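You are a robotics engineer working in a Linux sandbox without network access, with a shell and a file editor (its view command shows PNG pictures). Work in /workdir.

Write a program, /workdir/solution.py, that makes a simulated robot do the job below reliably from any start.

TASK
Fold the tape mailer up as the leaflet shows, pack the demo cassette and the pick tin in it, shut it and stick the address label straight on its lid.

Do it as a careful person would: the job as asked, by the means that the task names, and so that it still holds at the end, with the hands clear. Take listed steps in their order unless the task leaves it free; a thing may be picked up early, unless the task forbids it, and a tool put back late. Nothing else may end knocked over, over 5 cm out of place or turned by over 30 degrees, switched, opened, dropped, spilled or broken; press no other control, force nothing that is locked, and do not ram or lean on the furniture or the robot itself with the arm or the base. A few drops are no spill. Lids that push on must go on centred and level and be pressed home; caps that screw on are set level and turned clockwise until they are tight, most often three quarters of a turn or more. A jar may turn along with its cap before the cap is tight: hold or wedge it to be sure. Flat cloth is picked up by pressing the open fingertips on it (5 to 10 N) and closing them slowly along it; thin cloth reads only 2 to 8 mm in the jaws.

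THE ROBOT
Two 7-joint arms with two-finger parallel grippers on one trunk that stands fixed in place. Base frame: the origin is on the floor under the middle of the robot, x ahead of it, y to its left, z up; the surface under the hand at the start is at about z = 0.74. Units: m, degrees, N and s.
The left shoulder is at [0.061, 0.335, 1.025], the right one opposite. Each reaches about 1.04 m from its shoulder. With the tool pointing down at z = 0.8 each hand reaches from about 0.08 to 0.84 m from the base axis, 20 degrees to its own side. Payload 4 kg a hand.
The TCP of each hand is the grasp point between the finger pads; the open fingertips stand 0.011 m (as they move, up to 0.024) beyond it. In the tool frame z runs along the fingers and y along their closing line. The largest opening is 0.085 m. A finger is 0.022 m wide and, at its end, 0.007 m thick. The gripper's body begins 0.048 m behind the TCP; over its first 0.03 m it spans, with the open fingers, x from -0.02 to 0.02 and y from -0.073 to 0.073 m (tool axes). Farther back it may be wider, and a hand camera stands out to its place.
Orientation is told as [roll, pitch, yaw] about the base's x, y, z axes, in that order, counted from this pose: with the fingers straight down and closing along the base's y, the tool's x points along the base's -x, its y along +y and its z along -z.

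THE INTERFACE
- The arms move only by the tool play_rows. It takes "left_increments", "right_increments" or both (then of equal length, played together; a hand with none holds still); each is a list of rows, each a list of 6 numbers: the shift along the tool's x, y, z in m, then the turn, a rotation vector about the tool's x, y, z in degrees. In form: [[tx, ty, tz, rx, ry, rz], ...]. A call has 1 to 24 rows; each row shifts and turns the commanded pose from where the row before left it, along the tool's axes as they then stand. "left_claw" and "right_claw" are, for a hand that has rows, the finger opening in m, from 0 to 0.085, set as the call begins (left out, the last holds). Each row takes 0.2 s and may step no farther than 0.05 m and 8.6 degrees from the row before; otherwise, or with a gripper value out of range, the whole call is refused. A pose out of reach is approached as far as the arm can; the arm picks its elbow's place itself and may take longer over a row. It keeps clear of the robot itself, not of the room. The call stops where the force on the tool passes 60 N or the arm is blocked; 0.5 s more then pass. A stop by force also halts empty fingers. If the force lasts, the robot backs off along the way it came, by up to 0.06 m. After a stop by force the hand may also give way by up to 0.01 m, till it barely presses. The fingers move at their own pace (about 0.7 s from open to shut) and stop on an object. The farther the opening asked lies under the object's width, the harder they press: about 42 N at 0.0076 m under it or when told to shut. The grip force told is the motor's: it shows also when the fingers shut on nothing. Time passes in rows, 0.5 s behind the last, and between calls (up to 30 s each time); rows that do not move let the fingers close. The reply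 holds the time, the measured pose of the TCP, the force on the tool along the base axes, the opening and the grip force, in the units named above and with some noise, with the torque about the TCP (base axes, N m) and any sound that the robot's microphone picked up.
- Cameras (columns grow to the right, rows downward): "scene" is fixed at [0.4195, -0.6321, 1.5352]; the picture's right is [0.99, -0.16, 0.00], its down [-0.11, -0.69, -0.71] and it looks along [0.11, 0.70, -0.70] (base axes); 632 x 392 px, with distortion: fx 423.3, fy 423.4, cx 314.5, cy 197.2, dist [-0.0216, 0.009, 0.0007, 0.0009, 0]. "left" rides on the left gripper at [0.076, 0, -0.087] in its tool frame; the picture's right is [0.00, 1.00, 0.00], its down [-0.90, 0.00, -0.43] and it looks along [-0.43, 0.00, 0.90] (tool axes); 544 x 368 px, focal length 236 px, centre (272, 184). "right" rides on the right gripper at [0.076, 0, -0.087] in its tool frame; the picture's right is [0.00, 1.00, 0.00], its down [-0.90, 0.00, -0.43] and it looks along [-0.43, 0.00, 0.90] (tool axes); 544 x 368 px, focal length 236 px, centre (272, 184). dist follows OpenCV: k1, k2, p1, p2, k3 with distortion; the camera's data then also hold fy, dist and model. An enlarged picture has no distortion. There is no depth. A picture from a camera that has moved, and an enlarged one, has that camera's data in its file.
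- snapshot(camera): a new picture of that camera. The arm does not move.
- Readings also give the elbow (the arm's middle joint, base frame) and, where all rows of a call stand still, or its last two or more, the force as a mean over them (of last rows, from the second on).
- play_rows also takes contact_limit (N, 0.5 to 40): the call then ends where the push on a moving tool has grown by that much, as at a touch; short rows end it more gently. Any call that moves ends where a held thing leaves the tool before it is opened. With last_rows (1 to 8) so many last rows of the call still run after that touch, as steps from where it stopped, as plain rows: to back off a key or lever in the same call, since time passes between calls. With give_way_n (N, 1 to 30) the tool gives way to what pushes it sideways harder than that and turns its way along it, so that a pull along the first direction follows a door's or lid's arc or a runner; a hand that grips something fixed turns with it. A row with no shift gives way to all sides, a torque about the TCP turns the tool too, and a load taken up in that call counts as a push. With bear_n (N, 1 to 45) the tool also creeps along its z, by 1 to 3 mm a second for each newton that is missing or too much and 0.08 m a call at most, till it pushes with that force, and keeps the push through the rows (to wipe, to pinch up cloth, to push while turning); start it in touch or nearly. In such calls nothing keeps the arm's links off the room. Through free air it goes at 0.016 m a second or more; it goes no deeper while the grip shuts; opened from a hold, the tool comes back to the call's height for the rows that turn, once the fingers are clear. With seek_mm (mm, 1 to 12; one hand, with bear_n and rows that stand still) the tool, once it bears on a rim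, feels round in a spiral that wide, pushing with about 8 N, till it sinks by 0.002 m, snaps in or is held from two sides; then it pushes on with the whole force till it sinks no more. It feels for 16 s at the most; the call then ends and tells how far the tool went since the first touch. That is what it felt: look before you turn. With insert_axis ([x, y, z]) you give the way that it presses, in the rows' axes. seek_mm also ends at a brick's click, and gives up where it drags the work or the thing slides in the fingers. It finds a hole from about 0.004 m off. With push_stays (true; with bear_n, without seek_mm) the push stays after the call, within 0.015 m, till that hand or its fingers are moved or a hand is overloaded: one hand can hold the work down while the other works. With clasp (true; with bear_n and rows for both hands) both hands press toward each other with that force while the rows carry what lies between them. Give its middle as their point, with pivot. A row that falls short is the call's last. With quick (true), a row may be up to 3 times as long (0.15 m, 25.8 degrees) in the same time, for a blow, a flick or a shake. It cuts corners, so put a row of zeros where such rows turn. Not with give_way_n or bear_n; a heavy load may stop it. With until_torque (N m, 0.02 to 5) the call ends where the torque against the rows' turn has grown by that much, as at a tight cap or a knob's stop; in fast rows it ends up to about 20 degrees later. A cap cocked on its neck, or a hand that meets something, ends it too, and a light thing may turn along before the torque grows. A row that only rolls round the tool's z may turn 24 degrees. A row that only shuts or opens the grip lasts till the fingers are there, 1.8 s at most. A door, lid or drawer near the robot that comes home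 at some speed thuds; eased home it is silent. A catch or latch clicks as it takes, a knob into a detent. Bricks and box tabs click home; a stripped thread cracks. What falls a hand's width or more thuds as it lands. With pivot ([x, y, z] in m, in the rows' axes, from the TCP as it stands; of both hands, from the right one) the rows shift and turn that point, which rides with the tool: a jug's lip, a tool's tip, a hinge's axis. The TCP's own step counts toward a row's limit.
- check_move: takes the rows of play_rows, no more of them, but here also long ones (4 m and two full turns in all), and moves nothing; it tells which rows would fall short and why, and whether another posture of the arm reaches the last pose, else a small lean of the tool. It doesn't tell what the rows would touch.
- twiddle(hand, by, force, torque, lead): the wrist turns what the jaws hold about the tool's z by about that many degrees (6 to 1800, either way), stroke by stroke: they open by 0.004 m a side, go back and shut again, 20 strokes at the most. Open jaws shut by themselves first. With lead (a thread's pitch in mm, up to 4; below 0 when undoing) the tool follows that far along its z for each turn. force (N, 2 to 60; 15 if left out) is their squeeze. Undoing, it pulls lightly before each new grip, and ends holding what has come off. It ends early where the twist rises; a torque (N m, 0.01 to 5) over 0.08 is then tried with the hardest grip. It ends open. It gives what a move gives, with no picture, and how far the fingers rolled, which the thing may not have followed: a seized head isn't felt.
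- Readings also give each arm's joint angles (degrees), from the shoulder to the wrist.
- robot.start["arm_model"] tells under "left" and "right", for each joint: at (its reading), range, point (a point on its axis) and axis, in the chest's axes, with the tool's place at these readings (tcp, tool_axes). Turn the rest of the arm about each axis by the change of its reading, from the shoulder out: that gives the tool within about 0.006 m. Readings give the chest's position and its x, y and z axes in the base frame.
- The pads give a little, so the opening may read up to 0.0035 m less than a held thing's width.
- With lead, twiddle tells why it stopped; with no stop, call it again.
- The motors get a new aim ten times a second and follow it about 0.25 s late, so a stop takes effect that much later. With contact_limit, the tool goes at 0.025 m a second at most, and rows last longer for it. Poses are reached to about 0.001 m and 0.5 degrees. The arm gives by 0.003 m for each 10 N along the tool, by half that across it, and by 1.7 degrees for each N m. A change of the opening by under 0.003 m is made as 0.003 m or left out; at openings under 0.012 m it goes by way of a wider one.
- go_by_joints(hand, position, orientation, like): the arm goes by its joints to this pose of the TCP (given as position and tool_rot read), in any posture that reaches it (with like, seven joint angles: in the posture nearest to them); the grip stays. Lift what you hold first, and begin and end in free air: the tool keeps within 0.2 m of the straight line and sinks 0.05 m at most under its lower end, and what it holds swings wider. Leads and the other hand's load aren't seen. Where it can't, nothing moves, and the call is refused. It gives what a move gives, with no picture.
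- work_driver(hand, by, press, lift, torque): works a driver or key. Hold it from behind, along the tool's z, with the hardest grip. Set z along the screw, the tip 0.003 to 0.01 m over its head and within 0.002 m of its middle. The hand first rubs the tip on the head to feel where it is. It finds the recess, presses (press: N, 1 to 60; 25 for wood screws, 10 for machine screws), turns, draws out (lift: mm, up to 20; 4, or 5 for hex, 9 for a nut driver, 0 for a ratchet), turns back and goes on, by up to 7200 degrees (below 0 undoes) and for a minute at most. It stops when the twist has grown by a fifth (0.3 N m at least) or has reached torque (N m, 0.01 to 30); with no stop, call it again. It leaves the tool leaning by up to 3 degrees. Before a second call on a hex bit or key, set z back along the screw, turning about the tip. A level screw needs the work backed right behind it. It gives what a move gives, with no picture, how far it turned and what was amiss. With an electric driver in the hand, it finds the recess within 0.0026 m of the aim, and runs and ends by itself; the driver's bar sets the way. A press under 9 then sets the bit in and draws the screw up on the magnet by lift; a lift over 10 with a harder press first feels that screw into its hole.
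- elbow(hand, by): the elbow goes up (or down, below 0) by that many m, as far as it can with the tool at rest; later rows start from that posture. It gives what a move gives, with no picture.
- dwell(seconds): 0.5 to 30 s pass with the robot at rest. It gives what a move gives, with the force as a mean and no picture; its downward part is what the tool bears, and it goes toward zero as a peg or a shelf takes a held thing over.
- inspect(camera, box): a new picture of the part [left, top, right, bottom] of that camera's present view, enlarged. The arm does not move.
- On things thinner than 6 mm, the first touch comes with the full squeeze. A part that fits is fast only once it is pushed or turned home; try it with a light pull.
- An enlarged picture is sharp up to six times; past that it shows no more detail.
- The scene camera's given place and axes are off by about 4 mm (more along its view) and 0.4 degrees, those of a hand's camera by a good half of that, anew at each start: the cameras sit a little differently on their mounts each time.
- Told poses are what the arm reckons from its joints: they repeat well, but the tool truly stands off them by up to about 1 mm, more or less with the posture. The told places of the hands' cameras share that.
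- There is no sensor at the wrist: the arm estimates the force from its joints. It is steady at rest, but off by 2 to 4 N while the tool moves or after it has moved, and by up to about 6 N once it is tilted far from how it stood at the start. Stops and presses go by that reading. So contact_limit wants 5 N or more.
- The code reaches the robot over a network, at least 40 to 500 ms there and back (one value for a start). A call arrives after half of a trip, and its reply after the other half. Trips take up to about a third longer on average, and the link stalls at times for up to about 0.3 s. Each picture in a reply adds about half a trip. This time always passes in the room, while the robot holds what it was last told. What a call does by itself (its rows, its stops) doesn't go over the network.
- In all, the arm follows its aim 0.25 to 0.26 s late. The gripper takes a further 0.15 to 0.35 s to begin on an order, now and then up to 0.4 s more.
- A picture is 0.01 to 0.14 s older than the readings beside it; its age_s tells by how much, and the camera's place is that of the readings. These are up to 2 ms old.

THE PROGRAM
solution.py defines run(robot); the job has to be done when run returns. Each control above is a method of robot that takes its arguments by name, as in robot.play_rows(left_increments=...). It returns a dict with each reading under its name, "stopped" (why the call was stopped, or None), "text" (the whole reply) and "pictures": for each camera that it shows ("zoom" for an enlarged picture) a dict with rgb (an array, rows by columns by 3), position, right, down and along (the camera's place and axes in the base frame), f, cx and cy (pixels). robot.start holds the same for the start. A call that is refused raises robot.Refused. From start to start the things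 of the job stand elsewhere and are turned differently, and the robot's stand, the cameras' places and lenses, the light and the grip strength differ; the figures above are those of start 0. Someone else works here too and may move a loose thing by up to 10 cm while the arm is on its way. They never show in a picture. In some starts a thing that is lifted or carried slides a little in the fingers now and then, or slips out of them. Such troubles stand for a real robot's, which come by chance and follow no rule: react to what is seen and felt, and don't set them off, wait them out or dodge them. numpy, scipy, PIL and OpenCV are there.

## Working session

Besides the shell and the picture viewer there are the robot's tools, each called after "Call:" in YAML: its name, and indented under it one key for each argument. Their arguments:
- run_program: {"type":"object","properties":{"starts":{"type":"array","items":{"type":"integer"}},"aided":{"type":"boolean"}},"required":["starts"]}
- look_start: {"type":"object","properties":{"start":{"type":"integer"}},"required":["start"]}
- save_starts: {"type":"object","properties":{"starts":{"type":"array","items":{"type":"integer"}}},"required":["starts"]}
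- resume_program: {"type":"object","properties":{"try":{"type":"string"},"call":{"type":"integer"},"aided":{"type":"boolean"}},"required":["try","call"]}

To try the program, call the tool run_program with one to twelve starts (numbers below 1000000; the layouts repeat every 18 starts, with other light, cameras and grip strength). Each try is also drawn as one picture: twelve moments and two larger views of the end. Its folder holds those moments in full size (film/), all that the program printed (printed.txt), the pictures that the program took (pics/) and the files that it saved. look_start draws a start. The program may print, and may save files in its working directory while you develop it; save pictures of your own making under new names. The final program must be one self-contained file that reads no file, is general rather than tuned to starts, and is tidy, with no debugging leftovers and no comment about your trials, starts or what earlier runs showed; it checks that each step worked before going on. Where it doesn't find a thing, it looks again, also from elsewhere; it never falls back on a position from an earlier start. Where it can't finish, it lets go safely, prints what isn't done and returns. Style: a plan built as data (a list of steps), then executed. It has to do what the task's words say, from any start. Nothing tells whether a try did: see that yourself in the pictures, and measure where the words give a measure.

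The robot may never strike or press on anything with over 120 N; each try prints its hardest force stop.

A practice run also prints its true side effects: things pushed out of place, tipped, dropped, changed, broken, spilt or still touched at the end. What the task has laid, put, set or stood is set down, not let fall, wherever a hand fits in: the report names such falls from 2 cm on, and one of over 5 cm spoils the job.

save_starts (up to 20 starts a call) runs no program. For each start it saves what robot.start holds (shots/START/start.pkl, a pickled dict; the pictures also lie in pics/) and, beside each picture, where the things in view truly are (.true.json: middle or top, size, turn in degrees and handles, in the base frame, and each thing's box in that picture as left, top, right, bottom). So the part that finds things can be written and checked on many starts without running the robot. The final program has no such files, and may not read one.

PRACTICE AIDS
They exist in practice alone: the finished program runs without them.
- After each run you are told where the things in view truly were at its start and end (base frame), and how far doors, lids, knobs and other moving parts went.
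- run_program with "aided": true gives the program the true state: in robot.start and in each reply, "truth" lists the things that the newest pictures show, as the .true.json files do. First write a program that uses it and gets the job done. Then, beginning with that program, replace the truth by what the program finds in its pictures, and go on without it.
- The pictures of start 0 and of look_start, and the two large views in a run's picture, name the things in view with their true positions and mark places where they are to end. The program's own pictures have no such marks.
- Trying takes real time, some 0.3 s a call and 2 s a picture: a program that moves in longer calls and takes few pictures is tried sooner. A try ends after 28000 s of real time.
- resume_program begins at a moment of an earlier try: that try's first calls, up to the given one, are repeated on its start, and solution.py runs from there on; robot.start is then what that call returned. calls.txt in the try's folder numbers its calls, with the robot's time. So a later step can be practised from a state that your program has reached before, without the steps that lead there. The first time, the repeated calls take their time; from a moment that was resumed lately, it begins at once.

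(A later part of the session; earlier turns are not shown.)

```bash
cd /workdir/dev; cat st2.py; cat e32.py; cat e14.py
```

```text
TIP=np.array([(x,y,z) for x,y,z in[(8,6.5,0),(11,6.5,-4),(11,13,-6.5)]])
def contact(B,point,n,up,cam,gap=0.0,finger=None):
    """fingertip (closed pair, or the one on the 'finger' side) touching the plane through point with normal n"""
    R=frame(-np.asarray(up,float),cam); n=unit(n); m=-n@R
    if finger is None: off=max(TIP@[abs(m[0]),abs(m[1]),m[2]])
    else:
        out=np.sign(R[:,1]@finger)*m[1]
        off=max(TIP@[abs(m[0]),max(out,0),m[2]])
    return tool(B,v3(point)+n*(off+1.25),up,cam,gap,None if finger is None else np.asarray(finger,float))
def on(hinge,u,r,a):
    """point and outer normal of a flap lifted by a"""
    u=v3(u); return v3(hinge)+u*r*cs(a)+Z*r*sn(a),u*sn(a)-Z*cs(a)
FRONT=[0,-1,0]
def back_path(B,h):
    s=SIDE[h]; u=np.array([0,1.,0]); cam=[s,0,0]; g=.04
    return [contact(B,*on((0,49,1.2),u,r,a),tilted(u,t),cam,g,u) for r,a,t in[(190,100,8),(175,110,10),(150,120,14),(120,130,16),(100,138,16),(100,144,16)]]
def ear_pose(B,s,q,a,wall,r=31,z=24,tilt=42,fw=0):
    """q=-1 front ear, +1 back ear"""
    up_w=np.array([0,q*cs(wall),sn(wall)]); inn=np.array([0,-q*sn(wall),cs(wall)]); x=np.array([s,0,0.])
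    p=np.array([s*80,q*49,1.2])+up_w*z+(x*cs(a)+inn*sn(a))*r
    return contact(B,p,x*sn(a)-inn*cs(a),lean(s*tilt,fw),FRONT)
def roll_paths(B,s,g=.045):
    u=np.array([s,0,0.]); f=-u
    C=lambda H,r,a,t:contact(B,*on((s*H[0],0,H[1]),u,r,a),tilted(u,t),FRONT,g,f)
    P=[C((83.5,1.2),103,a,45) for a in(30,45,60,75,90)]+[C((82,56.7),r,a,45) for r,a in[(44,110),(40,130),(36,150),(32,170)]]
    O=lambda z,t,g:tool(B,(s*85,0,z),lean(s*t,-10*(45-t)/45),FRONT,g,u)
    return P,[O(25,45,g),O(21,35,g),O(19,24,g)],O(21,10,.026),O(22,0,.009)
def ang(b,t=''): b.snap('left'); b.snap('right'); b.angles(t)
def back_wall(b):
    h,o='right','left'; B=b.B; u=np.array([0,1.,0]); cam=[-1,0,0]
    F=Flap(B,(0,49),(0,1),198.6,cam); hold=holder(B,o,(168,0),lean(35,0),FRONT)
    hb=holder(B,o,(15,15),lean(35,-10),FRONT)
    b.move(left=tool(B,(100,0,150),lean(35,0),FRONT),right=F.jaw(205,120,8,.04),v=.045,lc=0,rc=.04)
    lift(b,h,F,hb,upto=70); need(b,'back wall',50)
    b.go(h,[F.jaw(130,150,8,.04),F.jaw(185,135,8,.04),F.jaw(190,160,8,.04)]); 
    b.go(o,[hb[1],tool(B,(30,0,40),lean(35,0),FRONT),tool(B,(168,0,40),lean(35,0),FRONT),hold[1]],v=.045);b.go(o,hold[2],v=.006)
    b.go(h,[F.tip(205,160,12)]*4+[F.tip(212,90,18),F.tip(212,40,22)],claw=0)
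    A=lambda r,a:contact(B,*on((0,49,1.2),u,r,a),tilted(u,12),cam) if a>=100 else F.tip(r*cs(a)+7,r*sn(a),np.interp(a,[40,90],[22,12]))
    P=[A(183,a) for a in [13,20,*range(30,120,10)]]+[A(170,120),A(150,126),A(125,132),A(100,136),A(85,139)]
    b.go(h,P); e(b,h,'back')
    b.go(h,[A(60,140),A(46,142)]); press_wall(b,h,lambda a:A(46,a),(0,49,1.2),u,first=150); look(b,'b2',(0,0,60),.2)
    b.go(h,[A(46,150),A(50,135),A(90,132),P[-3],P[-4],P[-5],A(183,100),A(183,80),A(186,68),F.tip(95,190,12),F.tip(100,230,12)]); unhold(b,o,hold,[tool(B,(-100,140,230),lean(-10,0),[-1,-.5,0]),tool(B,(-170,130,230),lean(-20,0),[-1,-1,0])]); look(b,'c',(0,0,60),.2)
def side(b,h,lk=True):
    s=SIDE[h]; B=b.B; u=np.array([s,0,0.]); g=.045; y=-4
    LK=lambda n:look(b,n+str(s),(s*70,0,50),.12) if lk else None
    y=-24; g1=.03; t=10; L=114.5; F=Flap(B,(s*83.5,y),(s,0),L,FRONT)
    b.go(h,[F.jaw(L+7,80,t,g1),F.jaw(L+7,9,t,g1)],claw=g1,v=.045)
    b.go(h,F.jaw(L+7,-.7,t,g1),v=.006); b.go(h,F.jaw(L-6,-.5,t,g1),v=.004); e(b,h,'in')
    shift=float(np.clip(F.across(b,h)-4.2,-3,3))
    J=lambda q,i,dz=1:F.jaw(shift+57+57.5*cs(q)-i,57.5*sn(q)-dz,t,g1)
    b.go(h,[J(q,6) for q in(4,8,14,22,30,38,45)]+[J(52,6,2),J(60,5,5),J(70,3,10),J(80,1,21)]); LK('f')
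    G=lambda r,p:tool(B,(s*(83.5+60*cs(r)+35*cs(p)),y,1.2+60*sn(r)+35*sn(p)),tilted(u,90-p),FRONT)
    b.go(h,[G(1,80)]*3,claw=0); e(b,h,'pinch')
    b.go(h,[G(r,80+r*.3) for r in range(10,81,10)]); e(b,h,'raised'); LK('g')
    P,Q,c,d=roll_paths(B,s)
    up=lambda P,d,dz=0:(P[0]-P[1][:,2]*d+Z*dz,P[1])
    U=lambda x,z,t:tool(B,(s*x,-2,z),tilted(u,t),FRONT,g,-u)
    b.go(h,[G(70,98),G(58,90),G(48,80),up(G(45,75),.04),U(170,115,15),U(168,68,22)],claw=g); LK('h')
    b.go(h,[U(83.5+95*cs(a)+10,95*sn(a),np.interp(a,[45,90],[22,42])) for a in(54,66,78,90,100)]); LK('i')
    b.go(h,P[6:]); e(b,h,'over'); LK('j')
    b.go(h,Q); e(b,h,'down'); LK('k')
    b.go(h,[c,c],claw=.026); e(b,h,'26'); LK('l')
def nudge(b,h):
    s=SIDE[h]; B=b.B
    T=lambda x,y,z,fw=0:tool(B,(s*x,y,z),lean(s*42,fw),FRONT)
    b.go(h,[T(120,-20,90),T(110,-95,80),T(62,-95,42),T(62,-58,42),T(62,-95,44),T(110,-95,80)],claw=0); look(b,'nf',(s*70,0,50),.12)
    b.go(h,[T(150,0,100,-10),T(150,115,90,-10),T(95,115,85,-10),T(95,57,92,-5),T(95,95,95,-10),T(150,95,95,-10),T(170,0,100)]); look(b,'nb',(s*70,0,50),.12)
def carry(b,h,p1):
    s=SIDE[h]; B=locate(b); w=b.truth['tape mailer front wall']['now']
    G=lambda B,z,y=-49: tool(B,(24,y,z),Z,[s,0,0],.0)
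    y=-49-35*cs(w)
    b.go(h,[G(B,110,y),G(B,75,y),G(B,26,y+2)],claw=.05,v=.04); b.go(h,[G(B,26)]*3,claw=0); e(b,h,'pinch')
    m=b.truth['tape mailer']; p0=np.array([*m['centre'][:2],m['yaw']])
    b.go(h,[G(Box(q[:2],q[2]),26.5) for q in np.linspace(p0,p1,5)[1:]],w=8,v=.02)
    B=Box(p1[:2],p1[2]); b.go(h,[G(B,26,-52)]*3,claw=.04); b.go(h,G(B,100,-54)); return locate(b)

def up(P,d,dz=0): return P[0]-P[1][:,2]*d+Z*dz,P[1]
def ears(b,h):
    s=SIDE[h]; B=b.B
    for q in(-1,1):
        fw=-10 if q>0 else 0
        E=lambda a,w,**k:ear_pose(B,s,q,a,w,fw=fw,**k)
        a0=E(-48,84,r=34)
        b.go(h,[up(a0,.09,.02),up(a0,.05),a0],claw=0,v=.04)
        P=[E(a,w,z=z) for a,w,z in zip((-22,0,20,40,60,80,100,120,135,146),(86,88,90,90,90,88,86,84,82,81),(26,26,26,26,26,25,22,18,14,11))]
        b.go(h,P); b.read(b.r.dwell(seconds=4)); e(b,h,'ear'); look(b,'e%d%d'%(s,q),(s*70,0,30),.1)
        b.go(h,[P[7],P[5],E(60,84),up(E(60,84),.06),up(E(60,84),.09,.02)])

def need(b,part,lo,hi=999):
    b.snap('scene'); t=b.fresh.get('tape mailer '+part); b.angles('need')
    if t and not lo<=t['now']<=hi: raise Exception(part)

def bear(b,h,hold,n=25):
    b.go(h,[hold[0],(hold[1][0]-Z*.004,hold[1][1])],v=.04,claw=0)
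    R=b.cmd[h][1]
    r=b.read(b.r.play_rows(**{h+'_increments':[[0]*6]*8},bear_n=n,insert_axis=[float(a) for a in R.T@-Z],push_stays=True)); b.sync(h); e(b,h,'bear'); print([l[:150] for l in r['text'].split('\n') if not l.startswith(('time','left','right','chest'))])
def press_wall(b,h,A,hinge,u,target=147,first=156):
    a=first; B=b.B
    for i in range(4):
        b.go(h,A(a),v=.01); b.read(b.r.dwell(seconds=1))
        p=b.pose(h)[0]; q=np.arange(120,175,.25); n=[B.R@on(hinge,u,1,x)[1] for x in q]
        now=q[np.argmin([abs((A(x)[0]-p)@m) for x,m in zip(q,n)])]; print('press',a,now,b.last[h+'_force'])
        if i<3: a=min(a+1.3*(target-now),172)
def ears(b,h):
    s=SIDE[h]; B=b.B
    for q in(-1,1):
        E=lambda a,w,r=31,z=13:ear_pose(B,s,q,a,w,r=r,z=z,fw=-8*(q>0),tilt=48 if q>0 else 42)
        a0=E(-30,86,36)
        b.go(h,[up(a0,.06,.05),up(a0,.05),a0],claw=0,v=.04)
        P=[E(a,w,r) for a,w,r in zip((-10,10,30,50,70,90,110,130,143),(87,90,90,90,89,88,86,84,82),(36,35,33,31,31,31,31,31,31))]
        b.go(h,P); b.read(b.r.dwell(seconds=3)); e(b,h,'ear'); look(b,'e%d%d'%(s,q),(s*70,0,30),.1)
        b.go(h,[P[6],P[5],E(60,84),up(E(60,84),.05),up(E(60,84),.06,.05)])
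def back_wall(b,h='right',first=True):
    o=OTHER[h]; s=SIDE[h]; B=b.B; cam=[s,0,0]; g=.04; t=8; L=143.6
    F=Flap(B,(0,104),(0,1),L,cam); hold=holder(B,o,(-15*s,-22),lean(-35*s,-10),FRONT)
    b.move(**{o:[tool(B,(-100*s,-22,150),lean(-35*s,-10),FRONT),hold[0]],h:[F.jaw(L+7,120,t,g),F.jaw(L+7,9,t,g)],o[0]+'c':0,h[0]+'c':g},v=.045)
    bear(b,o,hold); B=locate(b); F=Flap(B,(0,104),(0,1),L,cam)
    b.go(h,F.jaw(L+7,-.7,t,g),v=.006); b.go(h,F.jaw(L-4.5,-.7,t,g),v=.004); e(b,h,'in')
    shift=float(np.clip(F.across(b,h)-3,-3,3))
    J=lambda q,i,dz=1:F.jaw(shift+L*cs(q)-i,L*sn(q)-dz,t,g)
    b.go(h,[J(q,4.5+min(q,20)/10) for q in(2,4,7,10,14,20,28,36,45)]+[J(52,6,3),J(60,6,6),J(70,4,12),J(80,2,22)]); look(b,'f',(0,80,70),.15)
    G=lambda a,z=0,dy=0:tool(B,(0,49+55*cs(a)+dy,84+55*sn(a)+z),Z,cam)
    b.go(h,[G(0,36,-3)]*4,claw=.014); b.go(h,G(0),v=.02); e(b,h,'deep'); b.claw(h,0); e(b,h,'pinch'); look(b,'g',(0,80,70),.15)
    B=locate(b)
    b.go(h,[G(a,-np.interp(a,[0,60],[0,4]),-np.interp(a,[0,70],[0,14])) for a in range(10,91,10)]); e(b,h,'90'); look(b,'h',(0,50,70),.15)
    b.go(h,[G(a,-4,-14) for a in(100,110,120,130)]+[G(138,-5,-12),G(146,-8,-9)]); e(b,h,'146'); b.read(b.r.dwell(seconds=4)); e(b,h,'146'); look(b,'i',(0,20,70),.15)
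    b.go(h,[G(a,-4,-6) for a in(138,125,110,100)]+[G(90,-4,-2)]); b.claw(h,.05); b.go(h,G(90,80,8)); look(b,'j',(0,50,70),.15); e(b,o)
    return hold

def bear(b,h,hold,n=25):
    b.go(h,[hold[0],hold[1]],v=.04,claw=0); b.go(h,hold[2],v=.008); e(b,h,'bear'); b.keep={h:hold[2]}
def flip(b,h,F,g=.03,t=9,i=5):
    L=F.L
    b.go(h,[F.jaw(L+7,60,t,g),F.jaw(L+7,9,t,g)],claw=g,v=.045)
    b.go(h,F.jaw(L+7,-.7,t,g),v=.006); b.go(h,F.jaw(L-i,-.5,t,g),v=.004); e(b,h,'in')
    shift=float(np.clip(F.across(b,h)-i+1.8,-3,3))
    J=lambda q,i,dz=1:F.jaw(shift+L*cs(q)-i,L*sn(q)-dz,t,g)
    b.go(h,[J(q,i) for q in(4,8,14,22,30,38,45)]+[J(52,i,2),J(60,i-1,5),J(70,3,10),J(80,1,21)])
def back_wall(b,h='right'):
    o=OTHER[h]; s=SIDE[h]; B=b.B; cam=[s,0,0]; u=np.array([0,1.,0]); x=15*s
    hold=holder(B,o,(-40*s,140),lean(-35*s,-10),FRONT); F=Flap(B,(x,199),(0,1),48.6,cam)
    b.move(**{o:[tool(B,(-100*s,20,150),lean(-35*s,-10),FRONT),hold[0]],h:[F.jaw(-60,150,9,.03),F.jaw(55,100,9,.03)],o[0]+'c':0,h[0]+'c':.03},v=.045)
    bear(b,o,hold); B=locate(b); flip(b,h,Flap(B,(x,199),(0,1),48.6,cam)); look(b,'f',(0,150,30),.12)
    G=lambda a,p,r=150:tool(B,(x,49+r*cs(a)+25*cs(p),1.2+r*sn(a)+25*sn(p)),tilted(u,90-p),cam)
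    b.go(h,G(0,80)); b.claw(h,0); e(b,h,'pinch')
    h2=holder(B,o,(-115*s,-24),lean(-45*s,0),FRONT)
    b.go(o,[hold[1],up(hold[1],0,.03),up(h2[1],0,.03)],v=.045); b.go(o,h2[1]); b.go(o,h2[2],v=.008); b.keep={o:h2[2]}; e(b,o,'hold'); B=locate(b)
    b.go(h,[G(a,80+max(0,a-60)*.5,150.5) for a in(4,8,14,22,30,40,50,60,70,80,90,100,110,120)]); e(b,h,'120'); look(b,'g',(0,30,70),.17)
    b.go(h,[G(a,80+max(0,a-60)*.5) for a in(105,90,75,65)]); b.go(h,[G(65,82)]*2+[up(G(65,82),.05)],claw=.04)
    F=Flap(B,(0,49),(0,1),198.6,cam); A=lambda r,a:contact(B,*on((0,49,1.2),u,r,a),tilted(u,12),cam) if a>=100 else F.tip(r*cs(a)+12,r*sn(a),np.interp(a,[50,90],[18,12]))
    b.go(h,[F.tip(140,205,15),F.tip(140,205,15),F.tip(135,150,18),F.tip(125,108,18)],claw=0); look(b,'h',(0,50,70),.17); B=b.B
    P=[A(138,a) for a in(55,66,78,90,100,110,118)]+[A(120,124),A(95,128),A(70,130),A(46,132),A(46,142),A(46,152)]
    b.go(h,P); e(b,h,'back'); b.read(b.r.dwell(seconds=4)); look(b,'i',(0,20,70),.15)
    b.go(h,P[-2:3:-1]+[A(138,90),F.tip(45,140,12),F.tip(55,230,12)]); look(b,'j',(0,50,70),.15); e(b,o)
    return h2
def run(robot):
    b=Bot(robot); B=locate(b); h='left'; o='right'; hold=back_wall(b); need(b,'back wall',80); B=locate(b)
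    b.go(h,[hold[1],hold[0]],v=.045)
    b.move(left=tool(B,(100,-40,130),lean(20,0),FRONT),right=tool(B,(-170,60,260),lean(-20,0),[-1,-1,0]),v=.045)
    B=carry(b,'left',np.array([.42,.03,90]))
    hold=holder(B,'right',(-20,-8),lean(-38,-10),FRONT)
    b.move(left=[tool(B,(100,-54,120),lean(10,0),[1,-1,0]),tool(B,(150,-60,120),lean(30,0),FRONT),tool(B,(160,-70,110),lean(42,0),FRONT)],right=[tool(B,(-170,-8,170),lean(-38,-10),FRONT),hold[0],hold[0]],rc=0,lc=0,v=.045); bear(b,o,hold); B=locate(b)
    ears(b,h); B=locate(b); nudge(b,h); need(b,'right back ear',78); B=locate(b); e(b,o); side(b,h,False); need(b,'right outer wall',80)
    s=1; LK=lambda n:look(b,n+str(s),(s*70,0,50),.1)
    T=lambda x,y,z,t:tool(B,(s*x,y,z),lean(0,-t),FRONT)
    b.claw(h,.03); b.go(h,[T(74,0,28,10),T(74,25,28,44)]); e(b,h,'tilted'); LK('m')
    b.claw(h,.018); b.go(h,T(77.5,25,26,44)); e(b,h,'18'); LK('n')
    for i,z in enumerate((15,9,4,0)):
        b.go(h,T(77.5,25,z,44),v=.003); e(b,h,'down'); LK('o%d'%i)
        if b.last['left_force'][2]>22: break
    b.claw(h,.006); e(b,h,'6'); LK('p')
    b.claw(h,.03); e(b,h,'open'); b.go(h,T(76,25,35,44)); LK('q'); e(b,o)
def run(robot):
    b=Bot(robot); B=locate(b); h='left'; o='right'; s=SIDE[h]
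    side=B.R.T@[0,-s,0]
    F=Flap(B,(s*0+24,-49),(0,-1),55.5,[-s,0,0])
    d=unit(np.array([0,1,0])+1.5*side); hold=holder(B,o,(20,32),tilted(d,35),[0,1,0] if 0 else np.cross(Z,d)*s)
    lift(b,h,F,hold); look(b,'a',(0,-40,20),.12)
    back=overfold(b,h,F,145); look(b,'b',(0,-40,20),.12)
    b.go(h,back); look(b,'c',(0,-40,20),.12)
    B=locate(b)
    def G(B,z): return tool(B,(24,-49-5,z),Z,[-s,0,0],.0)
    def G2(B,z): return tool(B,(24,-49,z),Z,[-s,0,0],.0)
    b.go(h,[G(B,75),G(B,75),G(B,75),G(B,24)],claw=.045,v=.02)
    b.go(h,[G2(B,24)]*3,claw=0); e(b,h,'pinch')
    b.go(o,[hold[1],hold[0],upright([.45,-.3,.95],0)],v=.045)
    m=b.truth['tape mailer']; p0=np.array([*m['centre'][:2],m['yaw']]); p1=np.array([.53,.04,90])
    b.go(h,[G2(Box(q[:2],q[2]),24.5) for q in np.linspace(p0,p1,9)[1:]],w=8,v=.02); e(b,h,'carried'); b.st(q=1)
    b.go(h,[G2(Box(p1[:2],90),24)]*3,claw=.04); b.go(h,G2(Box(p1[:2],90),100)); B=locate(b); look(b,'d',r=.25)
```

```bash
cd /workdir; ls runs | tail -8; ls runs/044_start9 runs/044_start9/pics; cat runs/044_start9/log.txt | head -40; cat dev/mont.py; cat dev/last.sh; nproc; free -g
```

```text
037_start9
038_start9
039_start9
040_start9
041_start9
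042_start9
043_start9
044_start9
runs/044_start9:
calls.txt
f.png
film
film.png
g.png
h.png
i.png
j.png
log.txt
pics
printed.txt
solution.py

runs/044_start9/pics:
054_scene.json
054_scene.png
055_scene.json
055_scene.png
060_scene.json
060_scene.png
066_zoom.json
066_zoom.png
073_scene.json
073_scene.png
076_zoom.json
076_zoom.png
081_zoom.json
081_zoom.png
085_zoom.json
085_zoom.png
087_zoom.json
087_zoom.png
088_scene.json
088_scene.png
loc front=86 -frontear=-7 +frontear=-7 [0.527, 0.038, 0.742] 90.0
   bear left err [-2.5 -2.7  9.9] F [-2.4 -0.3 25.4] gap 0.0 t=75 
loc front=86 [0.527, 0.038, 0.742] 90.0
   in right err [0.9 3.  0.3] F [0.4 5.9 0.5] gap 30.8 t=80 
f front=86 [0.528, 0.039, 0.742] 91.0
   pinch right err [ 0.6 -0.5  0.9] F [-1.5 -1.2 -0.6] gap 0.0 t=85 
   hold left err [-1.1 -4.  11.6] F [ 1.1 -1.1 21.5] gap 0.0 t=90 
loc front=86 +frontear=-7 [0.527, 0.04, 0.742] 91.0
   120 right err [-0.8  0.9  0.3] F [-1.6 -0.2 -0.6] gap 0.0 t=98 
g front=86 -frontear=-7 +frontear=-7 [0.527, 0.04, 0.742] 91.0
h front=86 +frontear=-7 [0.527, 0.04, 0.742] 91.0
   back right err [-0.  -0.2  0.9] F [ 0.1 -0.5 -0.8] gap 0.0 t=109 
i front=86 -frontear=-7 +frontear=-7 [0.527, 0.04, 0.742] 91.0
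j front=86 -frontear=-7 +frontear=-7 [0.527, 0.04, 0.742] 91.0
    left err [-1.1 -3.8 11.5] F [ 1.4 -0.7 21.8] gap 0.0 t=118 
need front=86 -frontear=-7 +frontear=-7 [0.527, 0.04, 0.742] 91.0
import sys,glob,os
from PIL import Image,ImageDraw
d=sorted(glob.glob('/workdir/runs/*'),key=os.path.getmtime)[-1] if sys.argv[1]=='-' else sys.argv[1]
cols=int(sys.argv[2]); W=int(sys.argv[3]); fs=[]
for a in sys.argv[4:]: fs+=sorted(glob.glob(d+'/'+a+'.png'))
H=int(W*0.65); M=Image.new('RGB',(W*cols,H*((len(fs)+cols-1)//cols)))
for i,f in enumerate(fs):
    im=Image.open(f).convert('RGB'); k=min(W/im.width,H/im.height); im=im.resize((int(im.width*k),int(im.height*k)),Image.LANCZOS)
    ImageDraw.Draw(im).text((3,3),os.path.basename(f)[:-4],fill=(255,255,0)); M.paste(im,(i%cols*W,i//cols*H))
if fs: M.save('/tmp/a.png'); print(d,len(fs))
#!/bin/bash
cut -c1-260 $(ls -td /workdir/runs/*|head -1)/log.txt
2
               total        used        free      shared  buff/cache   available
Mem:               3           0           3           0           0           3
Swap:              0           0           0
```

View /workdir/start0/pics/000_scene.png

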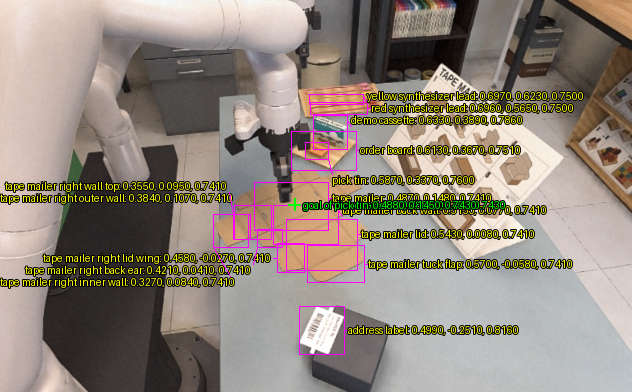

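```bash
cd /workdir/dev; python3 mont.py - 2 640 f 'film/*0[1-3]*'; ls ../runs/044_start9/film; cat ../runs/044_start9/calls.txt | sed -n 38,70p | cut -c1-200; ls /workdir; ls /workdir/shots/9
```

```text
/workdir/runs/044_start9 4
00_67s.png
01_68s.png
02_68s.png
03_74s.png
04_75s.png
05_82s.png
06_90s.png
07_98s.png
08_105s.png
09_113s.png
10_118s.png
11_118s.png
38 66.1 s play_rows
39 67.5 s play_rows
40 67.8 s snapshot
41 68.1 s snapshot
42 72.5 s play_rows
43 73.8 s play_rows
44 75.2 s play_rows
45 75.4 s snapshot
46 76.8 s play_rows
47 78.0 s play_rows
48 79.5 s play_rows
49 82.4 s play_rows
50 82.6 s inspect
51 83.8 s play_rows
52 85.3 s play_rows
53 87.3 s play_rows
54 88.3 s play_rows
55 89.6 s play_rows
56 89.8 s snapshot
57 97.6 s play_rows
58 97.8 s inspect
59 100.8 s play_rows
60 102.3 s play_rows
61 104.6 s play_rows
62 104.8 s inspect
63 108.6 s play_rows
64 113.3 s dwell
65 113.5 s inspect
66 117.5 s play_rows
67 117.8 s inspect
68 118.2 s snapshot
dev
geo.py
pics
runs
shots
solution.py
start0
pics
start.pkl
```

View /tmp/a.png

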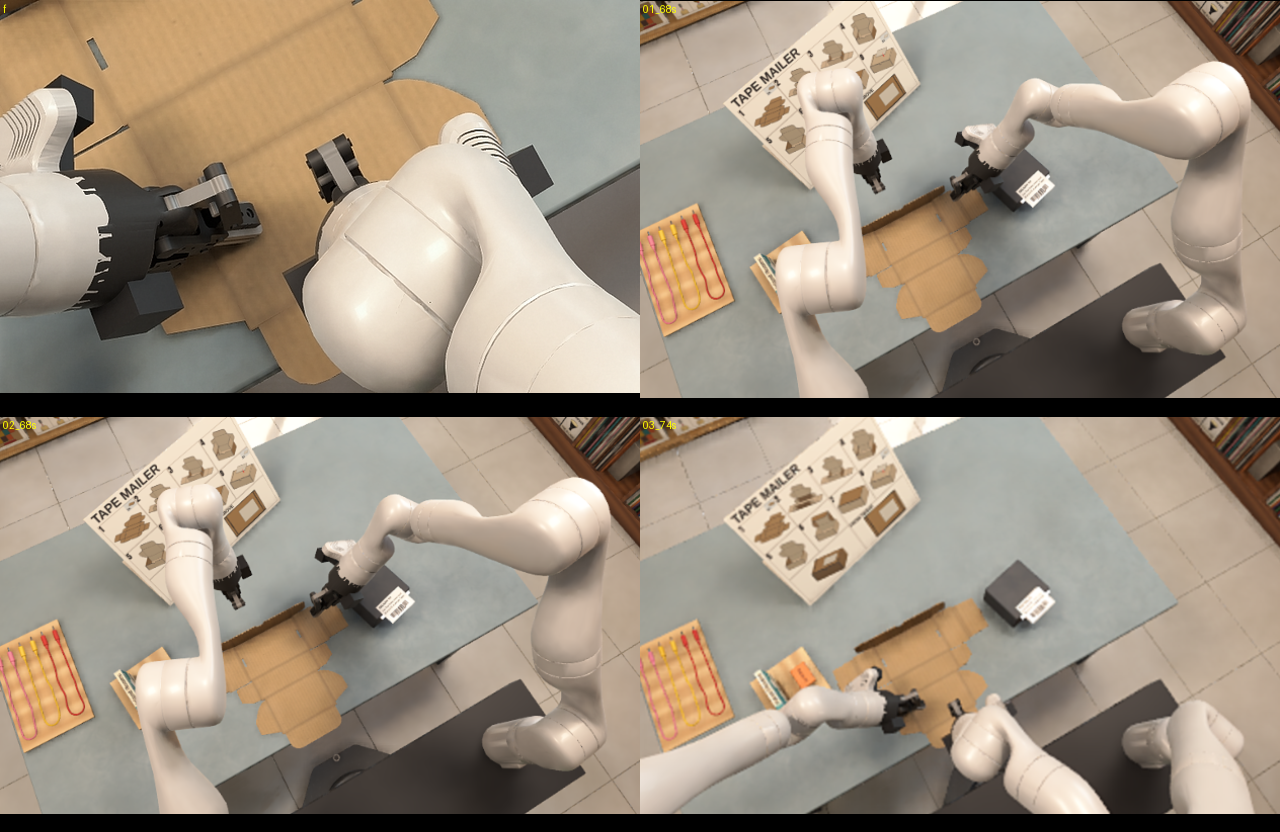

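```bash
cd /workdir/runs; grep -H -A1 -E "^   (down|in) " 0{19,23,25,30,33,37,38,40,41,42,43,44}*/log.txt | grep -v '^--' | sed 's/_start9\/log.txt//' | cut -c1-150 | head -70; cat ../dev/feas.py; cat ../dev/col.py ../dev/hd.py ../dev/c2.py
```

```text
019:   down left err [0.5 1.8 1.9] F [0.9 1.  3.2] gap 40.5 t=13 
019:   in left err [ 0.1 -3.3  1.7] F [ 0.2 -7.2  1.2] gap 41.6 t=14 
019-   lifted left err [ 0.1 -5.7  6.1] F [  2.4 -10.1   9.9] gap 42.4 t=17 
023:   down right err [-0.1 -1.   0.1] F [-1.3 -0.5  1.2] gap 40.0 t=50 
023:   in right err [-0.8  2.6 -0.3] F [-3.   6.   1.5] gap 41.2 t=52 
023-   lifted right err [-0.1 -1.5  0.8] F [0.1 0.8 2. ] gap 40.0 t=57 
025:   down right err [-0.1 -1.   0.1] F [-1.3 -0.5  1.2] gap 40.0 t=50 
025:   in right err [-0.8  2.6 -0.3] F [-3.   6.   1.5] gap 41.2 t=52 
025-   lifted right err [-0.5 -0.6  0.4] F [-1.9  1.2  1.7] gap 40.5 t=56 
025:   in left err [ 5.1 -3.4  6.9] F [ 5.9  0.7 11.6] gap 47.2 t=107 
025-g1 back=63 front=63 +backear=78 +frontear=81 [0.531, 0.039, 0.741] 91.0
025:   down left err [ 0.  -1.1  2.6] F [ 0.7  0.1 -1.3] gap 41.6 t=121 
025-k1 back=63 front=63 +backear=78 +frontear=81 [0.532, 0.04, 0.741] 91.0
030:   in left err [ 4.5 -0.2  1.9] F [8.7 1.6 5.1] gap 31.6 t=118 
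030-f1 back=68 front=68 +backear=80 +frontear=79 +inner=80 +walltop=6 [0.42, 0.029, 0.741] 90.0
030:   down left err [-0.5  0.7  0.7] F [0.3 0.9 0.2] gap 45.2 t=134 
030-k1 back=68 front=68 +backear=89 +frontear=89 +inner=115 +outer=89 +walltop=10 [0.42, 0.029, 0.741] 90.0
033:   down left err [ 0.8 -0.3  4.9] F [-2.1  3.1  9.6] gap 10.8 t=143 
033-26.0
033:   down left err [ 1.6 -0.4 10.1] F [ 0.9  5.2 20.4] gap 9.2 t=145 
033-26.7
033:   down left err [ 1.6 -0.4 16. ] F [ 3.   8.  34.7] gap 9.2 t=146 
033-26.5
037:   down right err [-0.5 -0.5  0.2] F [-0.8 -0.3  0.6] gap 40.0 t=69 
037:   in right err [-1.1  2.3  0.6] F [-2.5  3.9  1.4] gap 40.7 t=71 
037-   lifted right err [-0.9 -0.3  0.8] F [-1.7  0.6 -0.9] gap 40.0 t=75 
037:   in left err [ 4.8 -0.7  1.7] F [ 7.5 -1.4  5.7] gap 31.2 t=158 
037-   pinch left err [ 0.2  0.5 -0.5] F [1.3 0.8 0.1] gap 3.2 t=162 
037:   down left err [-0.1  1.  -0.3] F [ 1.  -0.2  0.9] gap 45.2 t=172 
037-   26 left err [ 1.6  0.5 -0.4] F [2.3 0.6 1.6] gap 27.2 t=173 
037:   down left err [ 0.9 -1.1  3.6] F [2.9 1.3 9.4] gap 17.2 t=182 
037-o01 front=80 -frontear=-37 +frontear=-44 +inner=154 +outer=87 +walltop=14 [0.421, 0.028, 0.741] 90.0
037:   down left err [ 0.5 -1.4  8.3] F [ 4.1  4.  20.9] gap 17.2 t=183 
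037-o11 front=80 -frontear=-37 +frontear=-44 +inner=154 +outer=87 +walltop=14 [0.421, 0.028, 0.741] 90.0
037:   down left err [ 0.4 -1.9 12.9] F [ 4.2  4.7 29. ] gap 17.6 t=185 
037-o21 front=80 -frontear=-37 +frontear=-44 +inner=154 +outer=87 +walltop=14 [0.422, 0.028, 0.741] 90.0
038:   down right err [-0.1 -0.5  0.9] F [-0.8 -0.1  0.3] gap 40.0 t=69 
038:   in right err [-0.6  3.2  0.1] F [-3.   5.1  1.2] gap 40.7 t=71 
038-   lifted right err [-0.8 -0.3  1.5] F [-2.2  1.4  0.5] gap 40.5 t=75 
038:   in left err [ 4.7 -1.2  1.9] F [9.3 0.4 7.1] gap 31.6 t=164 
038-   pinch left err [-0.  -0.7 -0.6] F [0.8 0.1 0.9] gap 3.6 t=168 
038:   down left err [ 4.4 -0.7  4.4] F [12.3  3.3 15.6] gap 52.4 t=178 
038-   26 left err [-1.  -1.   2.2] F [-0.   0.1  4.9] gap 27.6 t=179 
038:   down left err [ 3.  -1.8  3.9] F [ 6.1  0.9 10.1] gap 19.6 t=188 
038-o01 back=67 front=81 -backear=-24 -frontear=-15 +backear=-24 +frontear=90 +inner=124 +outer=90 +walltop=48 [0.41, 0.031, 0.742] 98.0
038:   down left err [ 2.9 -2.3  9.2] F [ 6.8  2.9 21.9] gap 19.6 t=189 
038-o11 back=66 front=81 -backear=-24 -frontear=-15 +backear=-24 +frontear=90 +inner=123 +outer=90 +walltop=49 [0.41, 0.031, 0.743] 98.0
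038:   down left err [ 3.2 -2.8 13.4] F [ 7.5  4.2 30.7] gap 19.6 t=191 
038-o21 back=66 front=80 -backear=-24 -frontear=-15 +backear=-25 +frontear=90 +inner=123 +outer=90 +walltop=49 [0.411, 0.031, 0.743] 98.0
040:   down right err [-0.  -0.3  0.1] F [-0.6 -0.2  0.8] gap 40.0 t=75 
040:   in right err [0.4 3.  0.9] F [0.6 5.7 0. ] gap 41.2 t=77 
040-   lifted right err [-0.4 -0.7  1.2] F [-1.7  0.3 -1.4] gap 40.0 t=80 
042:   in right err [0.6 2.7 0.2] F [-1.4  4.9  0.3] gap 40.7 t=79 
042-f back=8 front=86 -frontear=-7 lid=68 +frontear=-7 tuckflap=4 [0.531, 0.037, 0.741] 90.0
043:   in right err [1.5 2.5 0. ] F [-0.4  4.3  1.3] gap 40.7 t=78 
043-f front=86 -frontear=-7 lid=61 +frontear=-7 tuckflap=58 [0.53, 0.039, 0.741] 91.0
044:   in right err [0.9 3.  0.3] F [0.4 5.9 0.5] gap 30.8 t=80 
044-f front=86 [0.528, 0.039, 0.742] 91.0
import json,numpy as np,cv2,sys
from scipy import ndimage as ni
half=[(0,-104.5),(80,-104.5),(100,-101),(125,-86),(125,-50.5),(139,-50.5),(139,-46.5),(198,-43.5),(201,0),(198,43.5),(139,46.5),(139,50.5),(125,50.5),(125,86),(100,101),(100,123),(118,147),(118,176),(72.5,199),(67.5,228),(62,242),(48,247.6),(0,247.6)]
OUT=np.array(half+[(-x,y) for x,y in half[::-1]])/1000
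pts=np.vstack([np.linspace(a,b,max(2,int(np.linalg.norm(b-a)/.01)+1)) for a,b in zip(OUT[:-1],OUT[1:])])
leaf=[(.766,.314,.84,-.1),(.91,.167,.796,-.24),(.814,.43,.853,.014),(.82,.23,.736,-.2),(.685,.21,.787,-.2),(.775,.305,.817,-.115),(.907,.326,.862,-.11),(.718,.365,.814,-.04),(.98,.155,.9,-.24),(.76,.224,.9,-.17),(.862,.43,1,.03),(.877,.25,.85,-.19),(.784,.155,.71,-.27),(.94,.31,.916,-.12),(.754,.19,.84,-.226),(.865,.185,.838,-.235),(.82,.34,.838,-.085),(.87,.28,.937,-.136)]
edge=[.29,.35,.29,.295,.26,.305,.4,.3,.45,.305,.45,.4,.245,.4,.335,.35,.3,.405]
def R2(a): a=np.radians(a); return np.array([[np.cos(a),-np.sin(a)],[np.sin(a),np.cos(a)]])
feed={0:(.55,-.27,-115),2:(.56,-.23,-88),5:(.59,-.24,-123),10:(.68,-.17,-75),15:(.54,-.36,-88),16:(.55,-.26,-120),17:(.61,-.3,-115)}
def layout(i):
    th={}
    for c in ['scene','left','right']:
        for t in json.load(open(f'../shots/{i}/pics/000_{c}.true.json'))['things']: th[t['name']]=t
    if 'label feeder' in th: f=(*th['label feeder']['centre'][:2],th['label feeder']['yaw'])
    elif 'address label' in th: l=th['address label']; f=(*(l['centre'][:2]+R2(l['yaw'])@[0,.055]),l['yaw'])
    else: f=feed[i]
    if 'order board' in th: b=(*th['order board']['centre'][:2],th['order board']['yaw'])
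    else: b=(.756,.313,46)
    return (*th['tape mailer']['centre'][:2],th['tape mailer']['yaw']),b,f
if __name__=='__main__':
  for i in range(18):
    m,b,f=layout(i); s=.002
    M=np.zeros((700,700),'u1'); px=lambda p:np.round((np.array(p)-[-.1,-.7])/s).astype('i4')[...,::-1]
    for o,(w,h) in((b,(.07,.075)),(f,(.06,.059))):
        cv2.fillPoly(M,[px(np.array([(w,h),(-w,h),(-w,-h),(w,-h)])@R2(o[2]).T+o[:2])],1)
    l=leaf[i]; cv2.fillPoly(M,[px([l[:2],l[2:],(1.2,l[3]),(1.2,l[1])])],1)
    D=ni.distance_transform_edt(1-M)*s
    xs=np.arange(.36,.72,.005); ys=np.arange(-.25,.33,.005); As=np.arange(0,360,3)
    C=np.zeros((len(As),len(xs),len(ys))); O=C.copy()
    for k,a in enumerate(As):
        q=pts@R2(a).T
        I=np.round((xs[:,None]+q[:,0]+.1)/s).astype(int); J=np.round((ys[:,None]+q[:,1]+.7)/s).astype(int)
        C[k]=D[I[:,None,:],J[None,:,:]].min(2); O[k]=(edge[i]-(xs+q[:,0].min()))[:,None]
    st=(int(round(m[2]%360/3))%120,int(round((m[0]-.36)/.005)),int(round((m[1]+.25)/.005)))
    res=[]
    for tgt in(90,270):
      for ov in(.03,.08,.15):
        best=0
        for mg in(.004,.008,.012,.016,.02,.03):
            ok=(C>=mg)&((O<=ov)|(np.abs(As-tgt)<=12)[:,None,None])&(xs>edge[i]+.05)[None,:,None]
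            ok[st[0],st[1]-3:st[1]+4,st[2]-3:st[2]+4]=True
            L,_=ni.label(np.concatenate([ok,ok,ok])); lab=L[st[0]+120,st[1],st[2]]
            g=(L==lab).reshape(3,120,len(xs),len(ys)).any(0)[tgt//3-4:tgt//3+5][:,(xs>.47)&(xs<.58)]
            if g.any(): best=mg
        res.append(int(best*1000))
    print(i,'start clr %.0f'%(C[st]*1000),res,'final clr',[int(C[t//3-4:t//3+5][:,(xs>max(.47,edge[i]+.06))&(xs<.58)].max()*1000) for t in(90,270)])
import numpy as np
from scipy.spatial import cKDTree
from scipy.spatial.transform import Rotation as Rot
import cv2
def _tipz(g): return float(np.interp(g,[0,20,40,60,75,85],[24,23.5,21.8,18.5,14.5,11]))
def _box(x0,x1,y0,y1,z0,z1,s=4):
    ax=[np.linspace(a,b,max(2,int(abs(b-a)/s)+2)) for a,b in((x0,x1),(y0,y1),(z0,z1))]
    G=np.stack(np.meshgrid(*ax,indexing='ij'),-1); m=np.ones(G.shape[:3],bool); m[1:-1,1:-1,1:-1]=0
    return G[m]
_c={}
def hand(g):
    g=round(g)
    if g in _c: return _c[g]
    t=_tipz(g); F=[];P=[]
    for s in(1,-1):
        F+=[_box(-11,11,s*g/2,s*(g/2+6.5),t-37.5,t,2.5),_box(-11,11,s*g/2,s*(g/2+13),t-40,t-6.5,2.5)]
        yo=61+12*g/85; zo=-64+10*g/85
        for k in np.linspace(0,1,14):
            y=(g/2+13)*(1-k)+yo*k; z=(t-40)*(1-k)+zo*k; w=14 if z>-35 else 19.5
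            P.append(_box(-w,w,s*(y-22),s*y,z-2,z+1))
        P.append(_box(-19.5,19.5,0,s*yo,zo-8,zo))
    P+=[_box(-19.5,19.5,-41,41,-103,-48),_box(62,97,-21,21,-116,-84),_box(30,62,-15,15,-121,-105),_box(-52,-30,-20,20,-121,-84),_box(30,77,-46,46,-166,-140)]
    a=np.linspace(0,6.283,50)
    P+=[np.c_[r*np.cos(a),r*np.sin(a),np.full(50,z)] for z in np.arange(-95,-350,-6) for r in[37.5 if z>-130 else 46]]
    _c[g]=(np.vstack(F),np.vstack(P)); return _c[g]
def _poly(v,s=2.5):
    v=np.array(v,float); lo,hi=v.min(0),v.max(0)
    G=np.stack(np.meshgrid(np.arange(lo[0],hi[0]+.1,s),np.arange(lo[1],hi[1]+.1,s)),-1).reshape(-1,2)
    G=G[[cv2.pointPolygonTest(v.astype('f4'),tuple(map(float,p)),False)>=0 for p in G]]
    E=np.vstack([np.linspace(a,b,int(np.linalg.norm(b-a)/s)+2) for a,b in zip(v,np.roll(v,-1,0))])
    G=np.vstack([G,E]); return np.c_[G,np.full(len(G),1.2)]
def _sym(h): return h+[(-x,y) for x,y in h[::-1]]
PAN={'base':(None,None,None,_poly(_sym([(83.5,-49),(83.5,49)]))),
 'front':('base',(0,-49),(0,-1),_poly(_sym([(80.5,-104.5),(80.5,-49)]))),
 'back':('base',(0,49),(0,1),_poly(_sym([(80.5,49),(80.5,104)]))),
 'lid':('back',(0,104),(0,1),_poly(_sym([(72.5,104),(72.5,199)]))),
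 'tuck':('lid',(0,199),(0,1),_poly(_sym([(67.5,199),(67.5,228),(66,236),(62,242),(56,246),(48,247.6)])))}
for s,n in((1,'+'),(-1,'-')):
    m=lambda v,q=1:_poly([(s*x,q*y) for x,y in v])
    ear=[(80,52),(121,52),(125,56.5),(125,86),(100,101),(80,102)]
    PAN['fear'+n]=('front',(s*80,0),(s,0),m(ear,-1)); PAN['bear'+n]=('back',(s*80,0),(s,0),m(ear))
    PAN['out'+n]=('base',(s*83.5,0),(s,0),m([(83.5,49),(139,50.5),(139,-50.5),(83.5,-49)]))
    PAN['top'+n]=('out'+n,(s*139,0),(s,0),m([(139,46.5),(145.2,46.5),(145.2,-46.5),(139,-46.5)]))
    PAN['in'+n]=('top'+n,(s*145.2,0),(s,0),m([(145.2,46.5),(198,43.5),(198,10),(201,8),(201,-8),(198,-10),(198,-43.5),(145.2,-46.5)]))
    PAN['wing'+n]=('lid',(s*72.5,0),(s,0),m([(72.5,106.5),(80,108),(86,111),(92,115),(100,123),(109,134),(118,147),(118,176),(72.5,192)]))
def place(n,P,A):
    while PAN[n][0]:
        par,h,u,_=PAN[n]; h=np.array([*h,1.2]); ax=np.cross([*u,0],[0,0,1])
        P=Rot.from_rotvec(ax*np.radians(A.get(n,0))).apply(P-h)+h; n=par
    return P
def cloud(A): return {n:place(n,PAN[n][3],A) for n in PAN}
def hpts(B,pose,g):
    p,R=pose; R=B.R.T@R; p=B.R.T@(p-B.o)*1000
    return [q@R.T+p for q in hand(g*1000)]
def clear(B,pose,g,A,lim=12):
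    F,P=hpts(B,pose,g); out={}
    tf,tp=cKDTree(F),cKDTree(P)
    for n,c in cloud(A).items():
        a,b=tf.query(c)[0].min()-1.2,tp.query(c)[0].min()-1.2
        if a<lim: out['f:'+n]=int(round(a))
        if b<lim: out['H:'+n]=int(round(b))
    if P[:,2].min()<lim: out['H:table']=int(P[:,2].min())
    if F[:,2].min()<lim: out['f:table']=int(F[:,2].min())
    return out
def hh(B,p1,g1,p2,g2): return int(cKDTree(np.vstack(hpts(B,p1,g1))).query(np.vstack(hpts(B,p2,g2))[::2])[0].min())
def reach(h,pose): return round(float(np.linalg.norm(pose[0]-pose[1][:,2]*.309-np.array([.061,.335*(1 if h=='left' else -1),1.025]))),3)
def draw(B,items,fn='/tmp/a.png',views=((0,2),(1,2),(0,1)),k=1.0):
    rows=[]
    for hands,A in items:
        row=[]
        for i,j in views:
            im=np.full((300,460,3),255,'u1'); c=np.vstack(list(cloud(A).values()))
            for P,col in [(np.vstack(hpts(B,p,g)),[(200,80,0),(0,150,0)][q]) for q,(p,g) in enumerate(hands)]+[(c,(0,90,200))]:
                u=(230+k*P[:,i]).astype(int); v=((280 if j==2 else 170)-k*P[:,j]).astype(int); m=(u>=0)&(u<460)&(v>=0)&(v<300); im[v[m],u[m]]=col
            row.append(im)
        rows.append(np.hstack(row))
    cv2.imwrite(fn,np.vstack(rows))
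import os; os.chdir('/tmp')
exec(open('/workdir/dev/xlib.py').read().replace('def print','def _p')); exec(open('/workdir/dev/st.py').read()); exec(open('/workdir/dev/st2.py').read()); exec(open('/workdir/dev/col.py').read())
exec(open('/workdir/dev/hd.py').read())
B=Box((.42,.03),90)
hold=holder(B,'right',(-20,0),lean(-38,0),FRONT); print(clear(B,hold[1],0,dict(front=88,back=88,lid=8)),reach('right',hold[1]))
p=ear_pose(B,1,1,-48,84,r=34,fw=-10); print('old',clear(B,p,0,{'back':87,'lid':2,'bear+':-28,'front':80}))
for tilt in (42,50):
 for q,n in((1,'bear+'),):
  for a,r in zip((-28,-10,10,30,60,90,120,148),(36,36,35,33,31,31,31,31)):
    A={'front':80,'back':88,'lid':5,'fear+':90,n:max(a,-10)}
    p=ear_pose(B,1,q,a,88,r=r,z=13,tilt=tilt,fw=-8); print(tilt,a,clear(B,p,0,A),hh(B,p,0,hold[2],0),reach('left',p))
P,Q,c,d=roll_paths(B,1)
T=lambda x,y,z,t:tool(B,(x,y,z),lean(0,-t),FRONT)
print([hh(B,p,g,hold[2],0) for p,g in zip(P+Q+[c,d,T(75,25,15,44)],[.045]*12+[.026,.009,.03])])
print(clear(B,hold[1],0,{'out+':90,'top+':10,'in+':80}),clear(B,hold[1],0,{'out+':90,'top+':10,'in+':110}))
```

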